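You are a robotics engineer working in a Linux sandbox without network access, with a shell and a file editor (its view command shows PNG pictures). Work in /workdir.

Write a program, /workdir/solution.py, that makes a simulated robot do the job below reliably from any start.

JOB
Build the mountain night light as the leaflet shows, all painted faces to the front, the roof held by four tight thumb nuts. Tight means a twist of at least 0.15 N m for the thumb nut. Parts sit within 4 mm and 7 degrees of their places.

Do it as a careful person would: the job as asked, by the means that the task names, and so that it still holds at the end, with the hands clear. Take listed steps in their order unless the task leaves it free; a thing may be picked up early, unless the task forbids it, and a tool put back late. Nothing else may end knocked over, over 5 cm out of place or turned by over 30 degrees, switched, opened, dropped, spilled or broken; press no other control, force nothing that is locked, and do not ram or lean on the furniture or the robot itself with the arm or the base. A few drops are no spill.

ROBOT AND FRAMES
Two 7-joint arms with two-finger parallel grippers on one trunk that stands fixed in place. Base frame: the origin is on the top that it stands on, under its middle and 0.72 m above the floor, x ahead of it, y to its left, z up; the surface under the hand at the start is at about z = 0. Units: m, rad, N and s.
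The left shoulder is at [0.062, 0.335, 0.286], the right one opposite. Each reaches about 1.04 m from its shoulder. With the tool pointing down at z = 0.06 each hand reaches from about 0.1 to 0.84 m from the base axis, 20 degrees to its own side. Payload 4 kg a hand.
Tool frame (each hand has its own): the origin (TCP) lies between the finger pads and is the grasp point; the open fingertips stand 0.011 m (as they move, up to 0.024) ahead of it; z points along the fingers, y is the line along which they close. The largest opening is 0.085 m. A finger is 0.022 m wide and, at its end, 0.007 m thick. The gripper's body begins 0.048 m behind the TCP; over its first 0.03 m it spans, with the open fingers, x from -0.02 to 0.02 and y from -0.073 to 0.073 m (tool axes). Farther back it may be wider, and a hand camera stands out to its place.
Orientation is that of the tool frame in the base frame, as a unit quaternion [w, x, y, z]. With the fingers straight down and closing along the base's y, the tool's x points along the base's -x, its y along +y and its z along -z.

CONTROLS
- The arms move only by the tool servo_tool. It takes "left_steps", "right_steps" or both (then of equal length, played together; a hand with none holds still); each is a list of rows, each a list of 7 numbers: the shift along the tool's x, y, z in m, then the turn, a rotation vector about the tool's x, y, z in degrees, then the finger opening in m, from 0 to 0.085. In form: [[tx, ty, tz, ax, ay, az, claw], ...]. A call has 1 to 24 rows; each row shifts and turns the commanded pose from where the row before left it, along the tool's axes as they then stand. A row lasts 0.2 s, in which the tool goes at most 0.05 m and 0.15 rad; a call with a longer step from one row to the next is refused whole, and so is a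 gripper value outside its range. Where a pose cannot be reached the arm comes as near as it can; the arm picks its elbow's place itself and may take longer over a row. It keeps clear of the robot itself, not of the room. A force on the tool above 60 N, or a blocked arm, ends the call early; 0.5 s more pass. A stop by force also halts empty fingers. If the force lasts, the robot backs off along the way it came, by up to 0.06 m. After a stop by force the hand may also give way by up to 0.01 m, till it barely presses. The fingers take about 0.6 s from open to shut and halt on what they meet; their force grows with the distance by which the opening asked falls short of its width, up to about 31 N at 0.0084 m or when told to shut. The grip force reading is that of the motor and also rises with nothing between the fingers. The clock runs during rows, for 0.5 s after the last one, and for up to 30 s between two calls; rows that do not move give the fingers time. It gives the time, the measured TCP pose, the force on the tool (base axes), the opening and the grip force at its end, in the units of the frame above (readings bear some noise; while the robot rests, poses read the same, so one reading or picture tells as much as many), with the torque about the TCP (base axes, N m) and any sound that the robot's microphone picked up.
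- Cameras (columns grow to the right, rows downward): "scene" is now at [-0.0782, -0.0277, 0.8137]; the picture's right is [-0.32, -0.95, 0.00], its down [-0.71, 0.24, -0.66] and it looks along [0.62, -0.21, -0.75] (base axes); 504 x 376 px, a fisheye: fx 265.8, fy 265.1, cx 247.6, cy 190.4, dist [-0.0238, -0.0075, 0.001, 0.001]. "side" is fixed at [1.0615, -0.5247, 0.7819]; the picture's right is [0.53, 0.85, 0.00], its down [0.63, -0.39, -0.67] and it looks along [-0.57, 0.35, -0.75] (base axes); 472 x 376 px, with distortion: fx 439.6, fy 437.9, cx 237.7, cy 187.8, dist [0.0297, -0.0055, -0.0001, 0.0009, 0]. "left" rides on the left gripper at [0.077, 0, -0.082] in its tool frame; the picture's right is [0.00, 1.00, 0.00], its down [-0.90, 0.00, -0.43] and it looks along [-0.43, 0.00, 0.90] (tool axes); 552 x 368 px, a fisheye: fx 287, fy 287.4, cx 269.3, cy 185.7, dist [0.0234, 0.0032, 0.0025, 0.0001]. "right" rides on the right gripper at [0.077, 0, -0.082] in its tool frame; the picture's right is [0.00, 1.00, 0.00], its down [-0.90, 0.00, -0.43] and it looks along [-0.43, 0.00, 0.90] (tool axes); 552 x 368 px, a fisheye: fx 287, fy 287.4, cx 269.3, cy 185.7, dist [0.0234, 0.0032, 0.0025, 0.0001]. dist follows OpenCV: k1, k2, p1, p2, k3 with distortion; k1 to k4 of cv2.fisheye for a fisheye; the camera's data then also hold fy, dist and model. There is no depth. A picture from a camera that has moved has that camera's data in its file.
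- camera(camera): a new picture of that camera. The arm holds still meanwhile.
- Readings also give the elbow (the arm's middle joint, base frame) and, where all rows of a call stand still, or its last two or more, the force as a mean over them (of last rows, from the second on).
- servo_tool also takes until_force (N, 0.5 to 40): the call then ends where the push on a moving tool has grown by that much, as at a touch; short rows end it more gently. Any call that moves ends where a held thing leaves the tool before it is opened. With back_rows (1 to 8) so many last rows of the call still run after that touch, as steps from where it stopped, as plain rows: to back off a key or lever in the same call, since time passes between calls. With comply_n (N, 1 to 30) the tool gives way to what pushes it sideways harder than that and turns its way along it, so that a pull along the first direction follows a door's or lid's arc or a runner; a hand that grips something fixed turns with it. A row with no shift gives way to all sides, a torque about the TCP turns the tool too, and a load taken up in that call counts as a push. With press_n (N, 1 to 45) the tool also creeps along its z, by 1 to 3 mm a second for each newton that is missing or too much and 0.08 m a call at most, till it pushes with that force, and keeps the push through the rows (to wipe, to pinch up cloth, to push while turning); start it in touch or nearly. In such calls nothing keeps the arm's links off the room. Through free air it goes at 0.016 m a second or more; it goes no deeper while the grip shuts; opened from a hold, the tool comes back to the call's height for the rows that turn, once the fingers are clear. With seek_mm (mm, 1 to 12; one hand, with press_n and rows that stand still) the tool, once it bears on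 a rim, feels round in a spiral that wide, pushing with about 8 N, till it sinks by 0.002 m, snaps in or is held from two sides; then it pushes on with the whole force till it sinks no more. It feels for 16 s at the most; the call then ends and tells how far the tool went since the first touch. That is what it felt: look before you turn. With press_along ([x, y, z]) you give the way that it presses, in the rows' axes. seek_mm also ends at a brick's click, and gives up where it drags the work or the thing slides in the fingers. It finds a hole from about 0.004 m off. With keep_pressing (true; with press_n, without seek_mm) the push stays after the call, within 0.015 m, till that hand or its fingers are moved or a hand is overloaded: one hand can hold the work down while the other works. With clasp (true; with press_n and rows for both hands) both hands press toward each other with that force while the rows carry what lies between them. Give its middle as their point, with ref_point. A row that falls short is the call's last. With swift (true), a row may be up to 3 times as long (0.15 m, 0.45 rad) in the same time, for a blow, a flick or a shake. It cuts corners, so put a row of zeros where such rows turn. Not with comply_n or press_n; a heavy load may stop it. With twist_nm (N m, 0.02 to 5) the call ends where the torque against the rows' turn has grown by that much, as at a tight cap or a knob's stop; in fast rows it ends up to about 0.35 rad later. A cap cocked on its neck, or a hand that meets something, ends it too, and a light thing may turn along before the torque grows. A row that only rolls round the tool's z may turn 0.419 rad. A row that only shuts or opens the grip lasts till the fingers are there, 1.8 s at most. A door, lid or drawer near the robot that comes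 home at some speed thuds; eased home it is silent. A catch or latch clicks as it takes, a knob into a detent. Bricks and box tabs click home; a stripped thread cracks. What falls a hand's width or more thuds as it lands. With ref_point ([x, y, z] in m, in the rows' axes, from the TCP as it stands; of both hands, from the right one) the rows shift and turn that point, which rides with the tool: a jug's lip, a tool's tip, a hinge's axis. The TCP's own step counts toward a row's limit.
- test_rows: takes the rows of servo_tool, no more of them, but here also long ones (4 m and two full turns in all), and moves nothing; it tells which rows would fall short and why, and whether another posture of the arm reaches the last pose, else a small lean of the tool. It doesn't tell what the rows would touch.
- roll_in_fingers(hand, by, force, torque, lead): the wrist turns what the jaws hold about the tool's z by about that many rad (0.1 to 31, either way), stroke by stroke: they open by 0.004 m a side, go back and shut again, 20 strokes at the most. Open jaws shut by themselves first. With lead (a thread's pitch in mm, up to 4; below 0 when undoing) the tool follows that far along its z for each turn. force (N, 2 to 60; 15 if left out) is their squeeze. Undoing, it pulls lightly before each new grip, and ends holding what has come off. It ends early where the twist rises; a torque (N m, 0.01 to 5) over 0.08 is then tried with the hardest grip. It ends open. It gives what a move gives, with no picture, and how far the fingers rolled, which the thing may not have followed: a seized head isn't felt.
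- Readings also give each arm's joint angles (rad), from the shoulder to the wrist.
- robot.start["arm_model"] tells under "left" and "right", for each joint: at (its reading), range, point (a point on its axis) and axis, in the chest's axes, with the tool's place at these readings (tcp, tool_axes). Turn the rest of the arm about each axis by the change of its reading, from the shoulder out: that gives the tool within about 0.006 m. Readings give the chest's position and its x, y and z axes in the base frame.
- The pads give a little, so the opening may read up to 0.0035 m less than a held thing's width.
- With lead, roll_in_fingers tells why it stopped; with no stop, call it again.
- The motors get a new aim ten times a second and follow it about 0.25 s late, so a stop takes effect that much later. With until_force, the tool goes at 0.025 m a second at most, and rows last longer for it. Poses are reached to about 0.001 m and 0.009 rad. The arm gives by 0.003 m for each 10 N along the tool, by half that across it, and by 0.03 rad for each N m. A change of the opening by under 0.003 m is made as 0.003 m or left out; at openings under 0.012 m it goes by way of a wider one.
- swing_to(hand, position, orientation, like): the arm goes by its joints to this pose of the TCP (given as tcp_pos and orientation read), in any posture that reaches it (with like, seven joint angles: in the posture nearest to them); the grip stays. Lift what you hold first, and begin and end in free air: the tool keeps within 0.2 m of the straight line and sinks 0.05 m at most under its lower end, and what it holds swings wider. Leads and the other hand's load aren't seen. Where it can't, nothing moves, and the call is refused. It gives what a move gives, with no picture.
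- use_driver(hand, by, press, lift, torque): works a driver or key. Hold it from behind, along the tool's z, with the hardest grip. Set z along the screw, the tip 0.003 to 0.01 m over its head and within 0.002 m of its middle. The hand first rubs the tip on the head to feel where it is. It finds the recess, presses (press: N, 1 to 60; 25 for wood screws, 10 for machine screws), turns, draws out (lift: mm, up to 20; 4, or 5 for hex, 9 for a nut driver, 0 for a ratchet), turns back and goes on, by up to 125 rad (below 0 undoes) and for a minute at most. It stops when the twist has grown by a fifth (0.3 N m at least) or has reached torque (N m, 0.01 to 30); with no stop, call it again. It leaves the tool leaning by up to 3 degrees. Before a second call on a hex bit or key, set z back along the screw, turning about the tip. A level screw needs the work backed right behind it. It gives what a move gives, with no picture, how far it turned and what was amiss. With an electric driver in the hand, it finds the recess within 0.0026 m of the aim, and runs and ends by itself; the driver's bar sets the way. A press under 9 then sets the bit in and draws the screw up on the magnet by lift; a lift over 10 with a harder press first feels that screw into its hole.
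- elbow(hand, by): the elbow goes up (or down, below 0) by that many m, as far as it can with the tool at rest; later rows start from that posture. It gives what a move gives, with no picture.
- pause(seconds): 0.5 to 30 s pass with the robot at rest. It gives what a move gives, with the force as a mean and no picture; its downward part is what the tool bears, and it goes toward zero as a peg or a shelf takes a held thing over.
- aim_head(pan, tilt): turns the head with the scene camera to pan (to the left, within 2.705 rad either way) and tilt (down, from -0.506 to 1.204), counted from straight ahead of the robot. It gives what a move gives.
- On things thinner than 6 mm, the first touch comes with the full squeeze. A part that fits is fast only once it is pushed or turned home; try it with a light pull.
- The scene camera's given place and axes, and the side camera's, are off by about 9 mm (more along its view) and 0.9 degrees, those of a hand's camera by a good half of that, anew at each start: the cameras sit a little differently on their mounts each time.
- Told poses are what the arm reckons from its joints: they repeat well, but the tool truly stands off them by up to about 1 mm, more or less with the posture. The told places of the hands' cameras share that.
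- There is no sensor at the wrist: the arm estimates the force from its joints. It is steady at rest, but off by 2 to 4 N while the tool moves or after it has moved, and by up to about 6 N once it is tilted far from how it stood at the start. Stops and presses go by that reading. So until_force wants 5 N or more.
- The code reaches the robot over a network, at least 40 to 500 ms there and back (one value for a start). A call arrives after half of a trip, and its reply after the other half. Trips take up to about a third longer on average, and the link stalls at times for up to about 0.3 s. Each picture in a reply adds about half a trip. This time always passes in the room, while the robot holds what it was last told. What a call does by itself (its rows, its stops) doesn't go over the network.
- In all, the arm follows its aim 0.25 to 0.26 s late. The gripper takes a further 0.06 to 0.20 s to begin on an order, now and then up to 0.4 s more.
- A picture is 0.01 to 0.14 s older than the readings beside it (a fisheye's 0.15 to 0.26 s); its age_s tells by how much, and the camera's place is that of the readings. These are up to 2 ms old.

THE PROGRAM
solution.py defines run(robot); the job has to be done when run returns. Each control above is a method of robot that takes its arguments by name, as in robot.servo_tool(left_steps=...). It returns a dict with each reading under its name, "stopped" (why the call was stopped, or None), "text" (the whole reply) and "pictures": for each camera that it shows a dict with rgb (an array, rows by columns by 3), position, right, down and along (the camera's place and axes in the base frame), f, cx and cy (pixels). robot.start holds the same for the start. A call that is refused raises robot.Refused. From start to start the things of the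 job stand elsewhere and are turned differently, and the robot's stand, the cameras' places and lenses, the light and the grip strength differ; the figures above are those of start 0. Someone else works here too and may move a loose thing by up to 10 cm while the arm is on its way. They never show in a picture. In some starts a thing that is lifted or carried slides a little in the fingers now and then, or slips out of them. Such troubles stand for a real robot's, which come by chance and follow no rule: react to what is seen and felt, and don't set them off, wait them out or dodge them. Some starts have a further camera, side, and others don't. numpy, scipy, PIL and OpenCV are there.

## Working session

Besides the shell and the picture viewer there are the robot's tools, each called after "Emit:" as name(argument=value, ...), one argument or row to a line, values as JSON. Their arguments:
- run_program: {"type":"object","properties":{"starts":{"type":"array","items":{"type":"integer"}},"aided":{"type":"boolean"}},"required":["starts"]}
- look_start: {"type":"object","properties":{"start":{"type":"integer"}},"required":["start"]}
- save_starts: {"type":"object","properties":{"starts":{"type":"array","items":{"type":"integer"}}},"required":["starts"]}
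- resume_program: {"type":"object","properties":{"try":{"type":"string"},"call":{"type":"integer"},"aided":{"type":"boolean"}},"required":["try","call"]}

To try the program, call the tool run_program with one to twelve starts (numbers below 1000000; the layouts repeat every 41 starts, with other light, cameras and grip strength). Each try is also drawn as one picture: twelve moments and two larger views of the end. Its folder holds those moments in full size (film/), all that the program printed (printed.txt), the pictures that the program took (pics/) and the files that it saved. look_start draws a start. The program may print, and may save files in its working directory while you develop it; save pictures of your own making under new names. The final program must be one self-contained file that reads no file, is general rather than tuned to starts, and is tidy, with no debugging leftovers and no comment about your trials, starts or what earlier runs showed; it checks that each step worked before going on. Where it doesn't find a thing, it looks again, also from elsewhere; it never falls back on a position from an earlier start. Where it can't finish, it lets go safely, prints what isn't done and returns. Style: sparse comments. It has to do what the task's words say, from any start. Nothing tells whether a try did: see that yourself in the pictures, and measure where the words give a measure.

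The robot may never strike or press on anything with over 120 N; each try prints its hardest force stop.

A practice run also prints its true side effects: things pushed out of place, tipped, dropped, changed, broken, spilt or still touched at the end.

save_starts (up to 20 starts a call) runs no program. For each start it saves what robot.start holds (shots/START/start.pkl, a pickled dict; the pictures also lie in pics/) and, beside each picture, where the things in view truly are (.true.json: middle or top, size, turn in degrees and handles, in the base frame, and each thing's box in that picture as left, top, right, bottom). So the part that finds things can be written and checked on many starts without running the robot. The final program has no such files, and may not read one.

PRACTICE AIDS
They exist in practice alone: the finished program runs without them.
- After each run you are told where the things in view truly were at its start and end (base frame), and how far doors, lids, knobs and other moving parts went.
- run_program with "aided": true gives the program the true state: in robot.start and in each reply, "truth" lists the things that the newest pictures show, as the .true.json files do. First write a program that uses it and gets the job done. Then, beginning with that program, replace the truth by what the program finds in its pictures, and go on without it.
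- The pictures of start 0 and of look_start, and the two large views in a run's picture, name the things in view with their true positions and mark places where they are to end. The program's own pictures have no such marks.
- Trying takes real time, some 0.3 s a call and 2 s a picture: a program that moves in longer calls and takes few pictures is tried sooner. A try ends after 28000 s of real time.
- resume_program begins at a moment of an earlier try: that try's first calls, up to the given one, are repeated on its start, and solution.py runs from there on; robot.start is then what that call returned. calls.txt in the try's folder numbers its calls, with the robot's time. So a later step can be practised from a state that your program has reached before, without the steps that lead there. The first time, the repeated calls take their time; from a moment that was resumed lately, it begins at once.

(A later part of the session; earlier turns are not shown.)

```bash
cd /workdir && cat src/38_hands.py
```

```text
PECKS = [(0, 0), (0, 0), (-0.6, 0), (0.6, 0), (0, 0.6), (0, -0.6), (-0.6, 0.6), (0.6, -0.6), (-0.6, -0.6), (0.6, 0.6),
         (-1.3, 0), (1.3, 0), (0, 1.2), (0, -1.2)]
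HEADROOM = 24.0


def leaning(tool):
    return np.degrees(np.arccos(np.clip(-tool.R[2, 2], -1, 1)))


class Handler(Scene):
    """Takes parts, sets them in and gets back those that fall."""

    def __init__(self, robot):
        super().__init__(robot)
        self.source = None
        self.awkward = False
        self.mishaps = []

    def use(self, arm):
        if arm is self.idle:
            self.arm.park()
            self.arm, self.idle = self.idle, self.arm
            arm.travel(arm.within_reach((self.base.pose * DOWN).at_height(0.36)), 360)

    def effort(self, arm, hold, *poses, avoid=()):
        """How hard it is for an arm to reach a part's poses with some grip and keep clear of what is built."""
        tools, posts = [pose * hold for pose in poses], self.base.pose(self.posts)
        twist = max(abs(arm.turn_to(tool)[1]) for tool in tools)
        room = min(gap(tool, posts).min() for tool in tools)
        crowded = sum((abs(tools[0].inv()(other.p)[:2]) < [27 * MM, 45 * MM]).all() for other in avoid)
        return (max(map(arm.strain, tools)) + 3 * max(0.0, 6 - room) + 100 * (room < 1) + 30 * bool(crowded)
                + max(0.0, twist - 160) / 10)

    def choose(self, holds, *poses, avoid=()):
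        efforts = [self.effort(self.arm, hold, *poses, avoid=avoid) for hold in holds]
        log("  chose", show(holds[np.argmin(efforts)]), min(efforts))
        if min(efforts) > 60:
            raise Trouble("the hand cannot get at it")
        return holds[np.argmin(efforts)]

    def take(self, part, source, hold, seen=None):
        """Grips a part that stands, or leans as it was `seen` to, and lifts it free."""
        arm, start = self.arm, (seen or source) * hold
        clear = part.height + TIP - hold.p[2] / MM + 10
        arm.claw = (part.width + (16 if seen else 10)) * MM
        arm.travel(start.raised(clear + 8))
        arm.raise_elbow()
        arm.move(start.raised(clear))
        if all(arm.feel(source * hold, force, step=5) for force in (9, 12)):
            raise Trouble("the fingers met something")
        arm.grasp(part.width)
        x, _, z = hold.R.T @ ((source.inv() * arm.pose).p - hold.p) / MM
        tilt = rotvec(hold.R.T @ source.R.T @ arm.pose.R)[1]
        arm.part, arm.hold, self.source = part, hold * place(x, 0, z, pitch=np.degrees(tilt)), source
        arm.move(arm.aim.raised(24), step=8)
        self.dev_taken()

    def let_go(self):
        arm = self.arm
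        arm.jaws(min(arm.width + 8, 85))
        arm.move(arm.aim.raised(max(arm.part.height + TIP - arm.hold.p[2] / MM, 10) + 10), step=10)

    def put_down(self, pose):
        arm, tool = self.arm, pose * self.arm.hold
        arm.travel(tool.raised(HEADROOM), self.carrying_height())
        for force in (5, 7):
            if not arm.feel(tool.raised(-12), force) or self.height_over(tool) < 1.5:
                break
        self.let_go()

    def height_over(self, pose):
        return (self.arm.pose.p[2] - pose.p[2]) / MM

    def carrying_height(self):
        return BASE_TOP + ROD_TOP + HEADROOM + max(self.arm.part.hang + self.arm.hold.p[2] / MM, TIP)

    def bring(self, seat, rim):
        """Carries the held part over its seat on the base and gives the tool's pose with the part home."""
        arm, height = self.arm, self.carrying_height()

        def home():
            return self.base.pose * seat * arm.hold

        def look():
            arm.travel(home().at_height(height * MM), height)
            return arm.look()

        if arm.part not in (self.roof, self.nut):
            self.watch_base(look)
        arm.travel(home().at_height(height * MM), height)
        if rim + BASE_TOP + seat.p[2] / MM < ROD_TOP:
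            arm.move(home().raised(rim + HEADROOM), step=20)
            self.refit(self.base, arm.look(), 0.8)
        return home()

    def lower(self, home, rim, rest):
        """Feels the held part past a rim, down to `rest` mm over its seat, and tells whether it got there."""
        arm, threads = self.arm, self.arm.part is self.pillar
        for x, y in PECKS if self.mishaps or not arm.part.symmetry else PECKS[:6]:
            goal = Pose(home.p + self.base.pose.R @ [x * MM, y * MM, 0], home.R)
            arm.move(goal.at_height(arm.aim.p[2]))
            for force in (5, 8, 10):
                arm.feel(goal.raised(rest - 5), force)
                height = self.height_over(home)
                log("  entry", (x, y), force, (arm.pose.p - home.p) / MM @ self.base.pose.R, arm.force)
                if height < rest + 1.7:
                    return threads or height > rest - 2.5
                if abs(height - rim) < 1.5:
                    break
                arm.move(goal.raised(height + 1))
            arm.move(goal.raised(max(height, rim) + 3), step=4)
            if height > rim + 2 and not threads:
                break
        return False

    def insert(self, seat, rim, rest=0.0):
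        """Sets the held part in, or else makes sure again of how it sits in the fingers."""
        part = self.arm.part
        if self.lower(self.bring(seat, rim), rim, rest):
            return
        if part in self.sheets:
            self.inspect()
        else:
            self.stand_aside()
        raise Trouble("it does not go in")

    def aside(self, part):
        """A part's pose on the mat behind the base."""
        return self.base.pose * place(0, 118, part.top - BASE_TOP)

    def stand_aside(self):
        part = self.arm.part
        part.pose = self.aside(part) if part.outline else self.source
        self.put_down(part.pose)

    def inspect(self):
        """Shows the held sheet to the other hand's camera, to learn how it now sits in the fingers."""
        arm, eye = self.arm, self.idle
        spot = place(*self.base.pose.p[:2] / MM, self.carrying_height(), eye.rest.yaw)
        shown = min(((spot * place(yaw=side) * arm.hold).at_height(spot.p[2]) for side in (90, -90)),
                    key=lambda pose: abs(arm.turn_to(pose)[0]) + 100 * max(0.0, abs(arm.turn_to(pose)[1]) - 165))
        arm.travel(shown, shown.p[2] / MM)
        eye.claw = 85 * MM
        eye.travel(spot * place(220, 0, 90, pitch=40) * DOWN * SIGHT, 400)
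        shots, tools = [], []
        for shift in ((0, 0, 0), (0, 30, 60), (0, -30, 40)):
            arm.move(Pose(shown.p + spot.R @ shift * MM, shown.R))
            shots.append(eye.look())
            arm.read(eye.reply)
            tools.append(arm.pose)
        eye.park()
        self.dev_save(shots, tools)
        arm.hold = fit_in_hand(arm.part, arm.hold, shots, tools)

    def recover(self, part, seats=()):
        """Seeks a part that has gone astray and takes it the right way up."""
        places = [self.base.pose(np.array(spot) * MM) for spot in ((0, -90, 0), (-220, 0, 0), (0, 110, 0), (220, -40, 0))]
        for point in self.mishaps[::-1][:2] + places:
            shots = self.arm.look_closely(point)
            self.dev_save(shots, kind="drop", point=point)
            for seat in seats:
                score, seen = Search(shots, part).standing(seat)
                log("  standing", score, show(seat.inv() * seen))
                if score > 0.28:
                    self.take(part, seat, self.choose(part.holds, seat, seats[-1]), seen)
                    return
            score, pose, relief, clutter = self.find_fallen(part, shots, point)
            if score > 0.45:
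                self.pick_up(part, pose, relief, clutter, seats[-1] if seats else self.aside(part))
                return
        raise Missing(f"the {part.name} is not in sight")

    def pinch(self, tool, width, margin):
        """Closes the fingers on something whose place is only roughly known, with their tips on what it lies on."""
        arm, opening = self.arm, min(width + margin, 85)
        growth = tip_at(width) - tip_at(opening)
        arm.claw = opening * MM
        arm.travel(arm.within_reach(tool * place(z=-70)))
        arm.raise_elbow()
        arm.move(tool * place(z=-35), step=20)
        for force in (6, 9):
            if not arm.feel(tool * place(z=growth + 2), force, step=2):
                break
        depth = tool.inv()(arm.pose.p)[2] / MM - growth
        log("  pinch", depth, arm.force)
        if depth < -4:
            arm.move(tool * place(z=-50), step=10)
            raise Trouble("the fingers met something")
        arm.move(tool * place(z=depth - 0.3))
        arm.grasp(width, 4)

    def plan_pinch(self, part, pose, relief, clutter, seat):
        """The arm, the grip and its width for a fallen part, and where to pass it on if that grip does not serve."""
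        near, far, options = relief.widened(2), relief.widened(7), []
        for hold, width in [(hold, part.width) for hold in part.holds] + part.pinches:
            tool, direct = pose * hold, hold in part.holds
            if leaning(tool) > 62:
                continue
            points = tool(np.vstack([hand_points(width), hand_points(width + 10)]))
            if near.under(points).min() > -3:
                cost = (leaning(tool) / 2 + 20 * (far.under(points).min() < -3) + 30 * (not direct)
                        + (gap(tool, clutter, hand(width + 10)) < 2).sum() / 2)
                options += [(cost + 3 * arm.strain(tool) + 5 * (direct == (arm is self.idle)), arm, hold, width)
                            for arm in (self.arm, self.idle) if arm.strain(tool) < 10]
        for _, arm, hold, width in sorted(options, key=lambda option: option[0]):
            direct = hold in part.holds and self.effort(arm, hold, seat) < 30
            meeting = None if direct else self.meeting(arm, part, hold, width, seat)
            if direct or meeting:
                log("  pick up", len(options), _, arm.side, direct, show(hold), width, show(pose * hold))
                return arm, hold, width, meeting
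        return None

    def pick_up(self, part, pose, *setting):
        plan = self.plan_pinch(part, pose, *setting)
        if not plan:
            self.shove(part, pose, *setting)
            raise Trouble("the hand cannot get at it")
        arm, hold, width, meeting = plan
        self.use(arm)
        self.pinch(pose * hold, width, 10)
        arm.part, arm.hold, self.source, self.awkward = part, hold, pose, bool(meeting)
        arm.move(arm.aim * place(z=-15), arm.within_reach(arm.aim.raised(70)), step=8)
        if meeting:
            self.hand_over(*meeting)

    def shove(self, part, pose, relief, *setting):
        """Pushes a fallen part with the shut fingers to the nearest place where they have room to take it."""
        body, near = (pose * FACE)(part.outline[0].points), relief.widened(3)
        for length, yaw in product((20, 35, 55, 75, 100, 125), range(0, 360, 15)):
            line = place(*body.mean(0) / MM, self.base.pose.yaw + yaw)
            behind, way = line.inv()(body)[:, 0].min() / MM, line.R[:, 0] * length * MM
            shifts = np.linspace(0 * way, way, 9)[:, None]
            if relief.under(body + shifts).min() < min(relief.under(body).min(), 0) - 2:
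                continue
            for arm, turn, lean in product((self.arm, self.idle), (90, -90), (0, 25, -25)):
                start = line * grip(behind - 12, -1, lean, turn)
                end = Pose(way) * start
                if (arm.strain(start) + arm.strain(end) < 5 and near.under(start(hand_points(0)) + shifts).min() > -4
                        and self.plan_pinch(part, Pose(0.9 * way) * pose, relief, *setting)):
                    log("  shove", arm.side, length, yaw, turn, lean)
                    self.use(arm)
                    arm.claw = 0.0
                    arm.travel(start * place(z=-40))
                    arm.feel(start, 7, step=2)
                    arm.move(arm.aim.raised(1.5))
                    arm.feel(end.at_height(arm.aim.p[2]), 9, step=4)
                    arm.move(arm.aim * place(z=-40), step=10)
                    return

    def meeting(self, giver, part, pinch, width, seat):
        """A pose in the air and a proper grip with which the other hand can take a pinched part."""
        taker = self.arm if giver is self.idle else self.idle
        points, options = pinch(hand_points(width + 6)), []
        for hold in part.holds:
            give, take = pinch.R[:, 2], hold.R[:, 2]
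            R = frames(taker.shoulder - giver.shoulder, (0, 0, -1)) @ frames(give - take, give + take + hold.R[:, 1] / 20).T
            pose = Pose((0.45, 0, 0.38) - R @ (pinch.p + hold.p) / 2, R)
            room, effort = gap(hold, points, hand(part.width + 16)).min(), self.effort(taker, hold, seat)
            if give @ take < 0.4 and room > 2.5 and effort < 40:
                options.append((effort - 3 * min(room, 8), pose, hold))
        return min(options, key=lambda option: option[0])[1:] if options else None

    def hand_over(self, pose, hold):
        giver, taker, part = self.arm, self.idle, self.arm.part
        offer = pose * giver.hold
        giver.travel(place(*offer.p[:2] / MM, 320, offer.yaw) * DOWN, 300)
        giver.raise_elbow()
        giver.move(offer)
        giver.raise_elbow()
        self.arm, self.idle = taker, giver
        try:
            self.pinch(pose * hold * place(z=-2), part.width, 16)
        except Trouble:
            self.arm, self.idle = giver, taker
            raise
        taker.part, taker.hold, self.awkward = part, hold, False
        giver.jaws(min(giver.width + 6, 85))
        giver.move(giver.aim * place(z=-20), step=5)
        giver.move(giver.aim * place(z=-90))
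        giver.park()
```

```bash
cd /workdir && cat src/40_job.py src/90_run.py src/dev.py tools/build.sh
```

```text
STROKE = 240.0
LIGHTLY, FIRMLY = 11, 36


class Builder(Handler):
    """The leaflet's steps."""

    def __init__(self, robot):
        super().__init__(robot)
        self.worker = None

    def prepare(self):
        self.idle.park()
        self.find_base()
        for arm in (self.arm, self.idle):
            if not arm.mount:
                self.use(arm)
                self.place_camera()
        corners = [self.base.pose * place(x, y) * grip() for x in (-260, 300) for y in (-130, 110)]
        self.worker = min((self.arm, self.idle), key=lambda arm: sum(map(arm.strain, corners)))
        self.use(self.worker)
        shots = self.look_round(0)
        for thing in self.loose:
            self.search(thing, shots)
        self.arm.raise_elbow()

    def fill(self, key, seat, part):
        self.base.load[key] = seat, part
        self.base.model = base_model(self.base.load)

    def set_sheet(self, sheet):
        rack, slot = sheet.rack, sheet.slot
        if "screen" in sheet.name:
            slot = min((slot, slot * place(yaw=180)), key=lambda s: abs(self.arm.turn_to(self.base.pose * s * DOWN)[1]))
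        if not self.arm.holding:
            self.locate(rack, place(45, np.clip(sheet.stall.p[1] / MM, -70, 70)))
            seats = rack.pose * sheet.stall, self.base.pose * slot
            if self.mishaps:
                self.recover(sheet, seats)
                self.inspect()
            else:
                self.take(sheet, seats[0], self.choose(sheet.holds, *seats))
        self.insert(slot, TAB)
        self.let_go()
        del rack.load[sheet.name]
        self.fill(sheet.name, slot, sheet)

    def locate_upright(self, part, *view):
        """Finds the bar or a pillar, and first stands it up if it lies."""
        try:
            self.locate(part, *view, turns=1 + len(self.mishaps) // 3)
        except Missing:
            self.recover(part)
            self.stand_aside()
            self.use(self.worker)
            self.locate(part, *view, turns=1)

    def bar_is_home(self, seat):
        home = self.base.pose * seat
        fit = Fit([self.arm.look_at(home * place(40), 250)], self.bar.model, home, (1, 1, 5, 0, 5, 0.5))
        log("  bar", show(home.inv() * fit.pose), fit.share)
        return fit.share > 0.6 and apart(home, fit.pose)[0] < 4

    def tip_bar_in(self):
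        """Strokes the top of the bar forward, which frees it if it is wedged in the pocket's mouth."""
        arm = self.arm
        over, near, past, low = (self.base.pose * place(0, y, z, roll=-6) for y, z in ((53, 45), (53, 28), (44, 19), (44, 10)))
        hold = self.choose([grip(yaw=90), grip(yaw=-90)], near)
        arm.claw = 0.0
        arm.travel(over * hold)
        for pose in (near, past, low):
            arm.feel(pose * hold, 8)
            log("  tip", show(self.base.pose.inv() * arm.pose * hold.inv()), arm.force)
        arm.move(over * hold, step=10)

    def set_bar(self):
        """The bar goes in leaning back, clear of the mountain, and rights itself when it is let go."""
        bar, arm = self.bar, self.arm
        x, y, _, _ = SLOTS[bar.name]
        slot, seat = place(x, y - 7.4, -0.5, roll=-16) * place(0, 7.5, bar.hang), place(x, y, bar.hang - TAB)
        if not arm.holding:
            self.locate_upright(bar, place(20))
            self.take(bar, bar.pose, self.choose(bar.holds[:2], bar.pose, self.base.pose * slot))
        self.insert(slot, 4.4, 0.3)
        arm.move(Pose(self.base.pose.R @ [0, 0.8 * MM, 0]) * arm.aim)
        arm.jaws(arm.width + 4)
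        arm.move(arm.aim * place(z=-16), step=3)
        arm.move(arm.aim * place(z=-70), step=20)
        for _ in range(3):
            if self.bar_is_home(seat):
                return self.fill(bar.name, seat, bar)
            self.tip_bar_in()
        raise Trouble("it did not drop into its pocket")

    def set_pillar(self, rod):
        pillar, arm, seat = self.pillar, self.arm, place(*rod, PILLAR_TOP)
        if not arm.holding:
            self.locate_upright(pillar, Pose(), 190)
            poses = pillar.pose, pillar.pose.raised(30), self.base.pose * seat.raised(35)
            self.take(pillar, pillar.pose, self.choose(pillar.holds, *poses))
        self.insert(seat, ROD_TOP, ROD_TOP - 6)
        low = (self.base.pose * seat * arm.hold).raised(23)
        if all(arm.feel(arm.aim.at_height(low.p[2]), force, step=5) for force in (8, 12)) and self.height_over(low) > 8:
            self.stand_aside()
            raise Trouble("it does not slide down its rod")
        self.let_go()
        pillar.pose = None
        self.fill(rod, seat, pillar)

    def set_roof(self):
        roof, arm, seat = self.roof, self.arm, place(z=ROOF_TOP)
        if not arm.holding:
            self.watch_base(lambda: arm.look_at(self.base.pose * place(60), 290))
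            self.locate(roof, place(60))
            poses = roof.pose, roof.pose.raised(150), self.base.pose * seat.raised(20)
            self.take(roof, roof.pose, self.choose(roof.holds, *poses))
        self.insert(seat, ROD_TOP - PILLAR_TOP)
        self.let_go()
        self.base.model, self.base.load = roof_model(ROOF_TOP), {}
        walls = [(x, y, ROOF_TOP - z) for x in range(-90, 91, 10) for y in range(-70, 71, 10) for z in (0, 30, 60)]
        self.posts = np.vstack([self.posts, np.array(walls) * MM])

    def rod_seat(self, rod):
        """The pose of a nut that is screwed down, with the heading at which the wrist begins a stroke."""
        seat = place(*rod, NUT_TOP)
        return seat * place(yaw=self.arm.slack(self.base.pose * seat) + STROKE / 2)

    def watch_roof(self):
        self.watch_base(lambda: self.arm.look_at(self.base.pose * place(40), 400))

    def set_nut(self, rod):
        nut, arm = self.nut, self.arm
        if not arm.holding:
            self.watch_roof()
            self.locate(nut)
            self.take(nut, nut.pose, self.choose(nut.holds, nut.pose, nut.pose.raised(30), avoid=nut.spots))
            heading = place(yaw=arm.hold.yaw)
            self.source, arm.hold = self.source * heading, heading.inv() * arm.hold
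        self.insert(self.rod_seat(rod), ROD_TOP - ROOF_TOP, 6.2)
        self.let_go()
        nut.pose = None
        self.base.load[rod] = place(*rod, NUT_TOP), nut

    def stroke(self, top):
        """Spins a nut with the shut fingertips pressed on it, and tells how far over `top` it then stands."""
        arm = self.arm
        arm.send(arm.rows_to(top.at_height(arm.aim.p[2])) + arm.rows_still(0, 3) + arm.rows_round(STROKE), press_n=LIGHTLY)
        height, astray = self.height_over(top), np.hypot(*(arm.pose.p - top.p)[:2]) / MM
        log("  stroke", (arm.pose.p - top.p) / MM, arm.force, arm.twist)
        arm.ease_off(top, LIGHTLY, -STROKE)
        if not -3 < height < 9 or astray > 8:
            raise Trouble("the fingers missed the nut")
        return height

    def screw_down(self, rod):
        if self.mishaps:
            self.watch_roof()
        top, heights = self.base.pose * self.rod_seat(rod) * grip(), [np.inf] * 2
        self.arm.claw = 0.0
        self.arm.travel(top.raised(12), top.p[2] / MM + 12)
        for _ in range(18):
            heights.append(self.stroke(top))
            if heights[-1] < 1.5 and heights[-3] - heights[-1] < 0.7:
                return
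        raise Trouble("the nut does not run down its rod")

    def share_nut(self, rod):
        """The arm that tightens a nut, its pose on the base, and the pose in which the other holds the roof down."""
        base, nut, options = self.base.pose, place(*rod, NUT_TOP), []
        for (arm, helper), y, yaw in product(permutations((self.arm, self.idle)), (-25, 25), range(0, 360, 15)):
            press = place(-62 * np.sign(rod[0]), y, ROOF_TOP) * grip(0, 4, 30, yaw)
            wrist, other = (base * nut * grip())(WRIST), (base * press)(WRIST)
            between = cdist(np.linspace(arm.shoulder, wrist)[:, :2], np.linspace(helper.shoulder, other)[:, :2]).min()
            cost = (max(np.linalg.norm(wrist - arm.shoulder), 0.65) / MM + 5 * helper.strain((base * press).raised(40))
                    + abs(helper.turn_to(base * press)[1]) / 10 - min(between / MM, 230) / 2)
            for heading in (25, 70, -20, -65):
                top = nut * grip(yaw=arm.slack(base * nut) + heading)
                room = min(gap(top * place(yaw=turn), press(hand_points(0)[::3])).min() for turn in (0, 25, 50))
                options.append((cost - 2 * min(room, 40), arm, top, press))
        return min(options, key=lambda option: option[0])[1:]

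    def twist(self, top, presses=(0,) * 10):
        """Small turns, any press kept on the nut's middle; gives the mean torque, as read and as the wrist lags."""
        arm, torques, unloaded = self.arm, [], self.arm.force
        for press in presses:
            shift = 0.5 * (top.p - arm.pose.p) + 0.3 * MM * (arm.force - unloaded)
            goal = Pose(shift * [1, 1, 0] * bool(press)) * arm.aim * place(yaw=5)
            arm.send(arm.rows_to(goal, turn=2), **({"press_n": press} if press else {}))
            torques.append((arm.twist, wrap(arm.pose.yaw - arm.aim.yaw) / 1.5))
        log("  twist", presses[-1], (arm.pose.p - top.p) / MM, arm.force, arm.squeeze, np.mean(torques[1:], 0), np.max(torques, 0))
        return np.mean(torques[1:])

    def tighten(self, rod):
        """Turns a nut with the hardest grip till the pads slip over its ribs, while the other hand holds the work.

        The torque peaks at each rib, by half above its mean. A weak grip is helped out with a firm press from above.
        """
        if self.mishaps:
            self.screw_down(rod)
        arm, top, press = self.share_nut(rod)
        self.use(arm)
        self.watch_roof()
        helper, top, press = self.idle, self.base.pose * top, self.base.pose * press
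        arm.claw, helper.claw = 32 * MM, 0.0
        arm.travel(top.raised(8))
        arm.raise_elbow()
        helper.travel(press.raised(8), 330)
        helper.send(helper.rows_still(0, 10), press_n=LIGHTLY, press_along=(-press.R[2]).tolist(), keep_pressing=True)
        log("  held", helper.side, (helper.pose.p - press.p) / MM, helper.force)
        arm.move(top.raised(-9), step=4)
        free = self.twist(top)
        arm.move(top.raised(-9))
        arm.jaws(0)
        torque, weak = self.twist(top) - free, arm.squeeze < 30
        log("  tight?", torque, arm.width)
        arm.jaws(32)
        arm.move(top.raised(4))
        if weak and not self.mishaps:
            arm.jaws(0)
            self.twist(top, [LIGHTLY, 2 * LIGHTLY] + [FIRMLY] * 6)
            arm.ease_off(top, FIRMLY)
        helper.ease_off(press, LIGHTLY)
        helper.park()
        if torque < 0.1:
            raise Trouble("the nut does not come tight")

    def steps(self):
        sheets = [(sheet.name, self.set_sheet, sheet) for sheet in self.sheets]
        yield "survey", self.prepare
        yield from sheets[:7]
        yield "light bar", self.set_bar
        yield from sheets[7:]
        for number, rod in enumerate(RODS, 1):
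            yield f"pillar {number}", self.set_pillar, rod
        yield "roof", self.set_roof
        for number, rod in enumerate(RODS, 1):
            yield f"nut {number}", self.set_nut, rod
            yield f"screwing down nut {number}", self.screw_down, rod
        for number, rod in enumerate(RODS, 1):
            yield f"tightening nut {number}", self.tighten, rod

    def back_off(self):
        """Draws both hands out of the work."""
        with suppress(Trouble):
            if not self.arm.holding and self.arm.width > self.arm.claw / MM + 2:
                self.arm.jaws(self.arm.width + 8)
            self.idle.park()
        with suppress(Trouble):
            if self.awkward and self.arm.holding:
                self.put_down(self.source)
            self.awkward = False
            self.arm.move(self.arm.within_reach(self.arm.aim.raised(30)), step=10)
        self.arm.raise_elbow()

    def attempt(self, step, *details):
        """Does a step, and goes at it again after a mishap."""
        self.mishaps = []
        while True:
            try:
                if not self.arm.holding:
                    if self.arm.reversed:
                        self.arm.park()
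                    self.use(self.worker)
                return step(*details)
            except Trouble as trouble:
                log("TROUBLE", trouble)
                self.mishaps.append(self.arm.pose.p)
                self.back_off()
                if len(self.mishaps) > (2 if isinstance(trouble, Missing) else 7):
                    raise

    def finish(self):
        """Puts down what is still held and takes both hands clear."""
        with suppress(Trouble):
            if self.arm.holding:
                self.put_down(self.source)
        for arm in (self.idle, self.arm):
            with suppress(Trouble):
                arm.park()


def run(robot):
    builder = Builder(robot)
    steps = list(builder.steps())
    try:
        while steps:
            builder.attempt(*steps[0][1:])
            steps.pop(0)
    except (Trouble, robot.Refused) as trouble:
        print(f"Stopped at the {steps[0][0]}: {trouble}. Not done: {', '.join(step[0] for step in steps)}.")
    builder.finish()


# ---- development hooks ----
import pickle, json, time, os, traceback
np.set_printoptions(suppress=True, precision=2, linewidth=170)
def show(p): return np.r_[p.p*1000,Rotation.from_matrix(p.R).as_euler('ZYX',degrees=True)].round(2)
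SPY=None
LOGF=None
def log(*a):
    global LOGF
    LOGF=LOGF or open('log.txt','w')
    print(f"[{SPY.n} {SPY.t:.0f}s]" if SPY else "", *[round(float(v),2) if isinstance(v,(float,np.floating)) else v for v in a], file=LOGF, flush=True)
class Spy:
    def __init__(s,robot,n=0):
        s.truths=[]; s.r=robot; s.side='right'; s.n=n; s.t=robot.start['t']; s.start=robot.start; s.Refused=robot.Refused; s.trace=open('trace.txt','w')
    def __getattr__(s,name):
        f=getattr(s.r,name)
        def call(**k):
            r=f(**k); s.n+=1; s.t=r.get('t',s.t)
            if name=='roll_in_fingers': s.last_stop=r.get('stopped')
            o={a:(len(b) if a.endswith('steps') else b) for a,b in k.items()}
            side='left' if 'left_steps' in k or k.get('hand')=='left' else 'right' if 'right_steps' in k or k.get('hand')=='right' else getattr(s,'side','right')
            s.side=side
            notes=[l for l in r['text'].split('\n') if not l.startswith(('left_','right_','chest','head pan','t:'))]
            print(s.n,s.t,name,o,*[r.get(side+'_'+q) for q in ('tcp_pos','wrist_force','torque','gripper_width','grasp_force','joint angles')],r.get('stopped'),notes if name!='camera' else '',file=s.trace,flush=True)
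            if name=='camera': s.truths.append(r.get('truth'))
            if s.t>DEV.get('cap',2300): raise RuntimeError('dev time cap')
            if r.get('truth') and name=='camera': print('    truth',[(t['name'],t['centre'],t['yaw'],t['tilt']) for t in r['truth']],file=s.trace,flush=True)
            return r
        return call
PK=lambda p: p and (p.p,p.R)
UP=lambda p: p and Pose(*p)
def all_things(b): return {t.name:t for t in (b.base,*b.loose,*b.sheets)}
def state_of(b):
    return dict(things={k:(PK(t.pose),[PK(p) for p in t.spots],{q:(PK(s),o.name) for q,(s,o) in t.load.items()}) for k,t in all_things(b).items()},roofed=len(b.posts)>600,posts=b.posts,
        arms=[dict(side=a.side,mount=PK(a.mount),aim=PK(a.aim),claw=a.claw,holding=a.holding,hold=PK(a.hold),part=a.part and a.part.name) for a in (b.arm,b.idle)],
        worker=b.worker and b.worker.side,source=PK(b.source),mishaps=b.mishaps,n=SPY and SPY.n)
def dump_state(b,name): pickle.dump(state_of(b),open(f'state_{name.replace(" ","_")}.pkl','wb'))
def set_state(b,d):
    T=all_things(b)
    for k,(p,spots,load) in d['things'].items(): T[k].pose,T[k].spots,T[k].load=UP(p),[UP(x) for x in spots],{q:(UP(s),T[o]) for q,(s,o) in load.items()}
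    b.base.model=roof_model(ROOF_TOP) if d['roofed'] else base_model(b.base.load); b.posts=d['posts']; b.source=UP(d['source']); b.mishaps=d['mishaps']
    if b.arm.side!=d['arms'][0]['side']: b.arm,b.idle=b.idle,b.arm
    for a,x in zip((b.arm,b.idle),d['arms']):
        a.mount,a.aim,a.hold,a.claw,a.holding,a.part=UP(x['mount']),UP(x['aim']),UP(x['hold']),x['claw'],x['holding'],T.get(x['part'])
        if a.side==d['worker']: b.worker=a
    return d['n']
def load_state(b,path): return set_state(b,pickle.load(open(path,'rb')))
STEP=None
def dev_save(b,shots,tools=None,kind='insp',**more):
    pack=lambda s,t: dict(rgb=s.rgb.astype(np.uint8),told=PK(s.told),eye=PK(s.eye),tool=PK(s.tool),focal=s.focal,centre=s.centre,dist=s.dist,opening=s.opening,carrier=PK(t))
    pickle.dump(dict(step=STEP,shots=[pack(s,t) for s,t in zip(shots,tools or [None]*99)],truth=SPY.truths[-len(shots):],state=state_of(b),**more),open(f'{kind}_{SPY.n:04d}.pkl','wb'))
def dev_taken(b):
    if DEV.get('inspect') and b.arm.part in b.sheets: b.inspect()
    if STEP in DEV.get('drop',()) and not b.mishaps:
        drop_now(b,np.random.default_rng(int(b.arm.pose.p[0]*1e6))); raise Trouble('dropped on purpose')
def drop_now(b,rng):
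    arm=b.arm; off=b.source.R@[rng.uniform(-4,4),rng.choice([-1,1])*rng.uniform(3,7),0]*MM
    arm.move(Pose(off)*arm.aim); rows=arm.rows_to(arm.within_reach(arm.aim.raised(150)),30); k=rng.integers(0,2)
    for r in rows[k:]: r[6]=(b.arm.part.width+6)*MM
    arm.claw=rows[-1][6]; arm.holding=None; arm.send(rows); arm.heed(); log('dropped at row',k)
def bar_probe(b):
    seat=place(0,40.5,14); b.bar_is_home(seat); b.tip_bar_in(); b.bar_is_home(seat)
_back=Builder.back_off
def back_off(b): _back(b); dump_state(b,f'{STEP}+{len(b.mishaps)}'); log('== ',f'{STEP}+{len(b.mishaps)}')
Builder.back_off=back_off
Builder.dev_save=dev_save; Builder.dev_taken=dev_taken
def run(robot):
    global SPY,STEP
    t0=time.time(); cfg=DEV; cfg.update(cfg.get('per',{}).get(os.getcwd().split('start')[-1],{}))
    SPY=Spy(robot); b=Builder(SPY); skip=cfg.get('from')
    if skip: SPY.n=load_state(b,f"/workdir/runs/{cfg['run']}/state_{skip.replace(' ','_')}.pkl")
    kept=b.mishaps if skip and '+' in skip else []; skip=skip and skip.split('+')[0]
    def again(step,*a):
        b.mishaps+=kept; kept.clear(); return step(*a)
    try:
        SPY.side=b.arm.side; STEP=skip
        if cfg.get('alone'): return globals()[cfg['alone']](b)
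        for name,*step in b.steps():
            if skip and name!=skip: continue
            skip=None; STEP=name
            if cfg.get('only') and name!=cfg.get('until') and not name.startswith(tuple(cfg['only'])): continue
            if name==cfg.get('until'): dump_state(b,name); log('STOP before',name); break
            dump_state(b,name); log('==',name)
            if name in cfg.get('swap',{}): step=[lambda: globals()[cfg['swap'][name]](b)]
            try: b.attempt(again,*step)
            except Trouble as e:
                if not cfg.get('drop'): raise
                log('FAILED',e); print('FAILED',end=' ')
                with suppress(Trouble):
                    if b.arm.holding: b.put_down(b.source)
                for r in b.racks: r.load.pop(name,None)
            if b.mishaps: print(name,len(b.mishaps),'mishaps;',end=' ')
        else: print('ALL DONE'); b.finish()
    except Trouble as e: log('GAVE UP',e); print('GAVE UP',STEP,e); b.finish()
    except Exception: log(traceback.format_exc()); print(STEP,traceback.format_exc()[-200:])
    log('real',time.time()-t0)
#!/bin/bash
# usage: build.sh final | build.sh '{"run":"007_start0","from":"hill","until":"sky"}'
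cd /workdir
if [ "$1" = final ]; then cat src/[1-4]*.py src/90_run.py > solution.py
else cat src/[1-4]*.py src/dev.py > solution.py; echo "DEV=${1:-{\}}" >> solution.py; fi
python3 -m py_compile solution.py && wc -l solution.py
```

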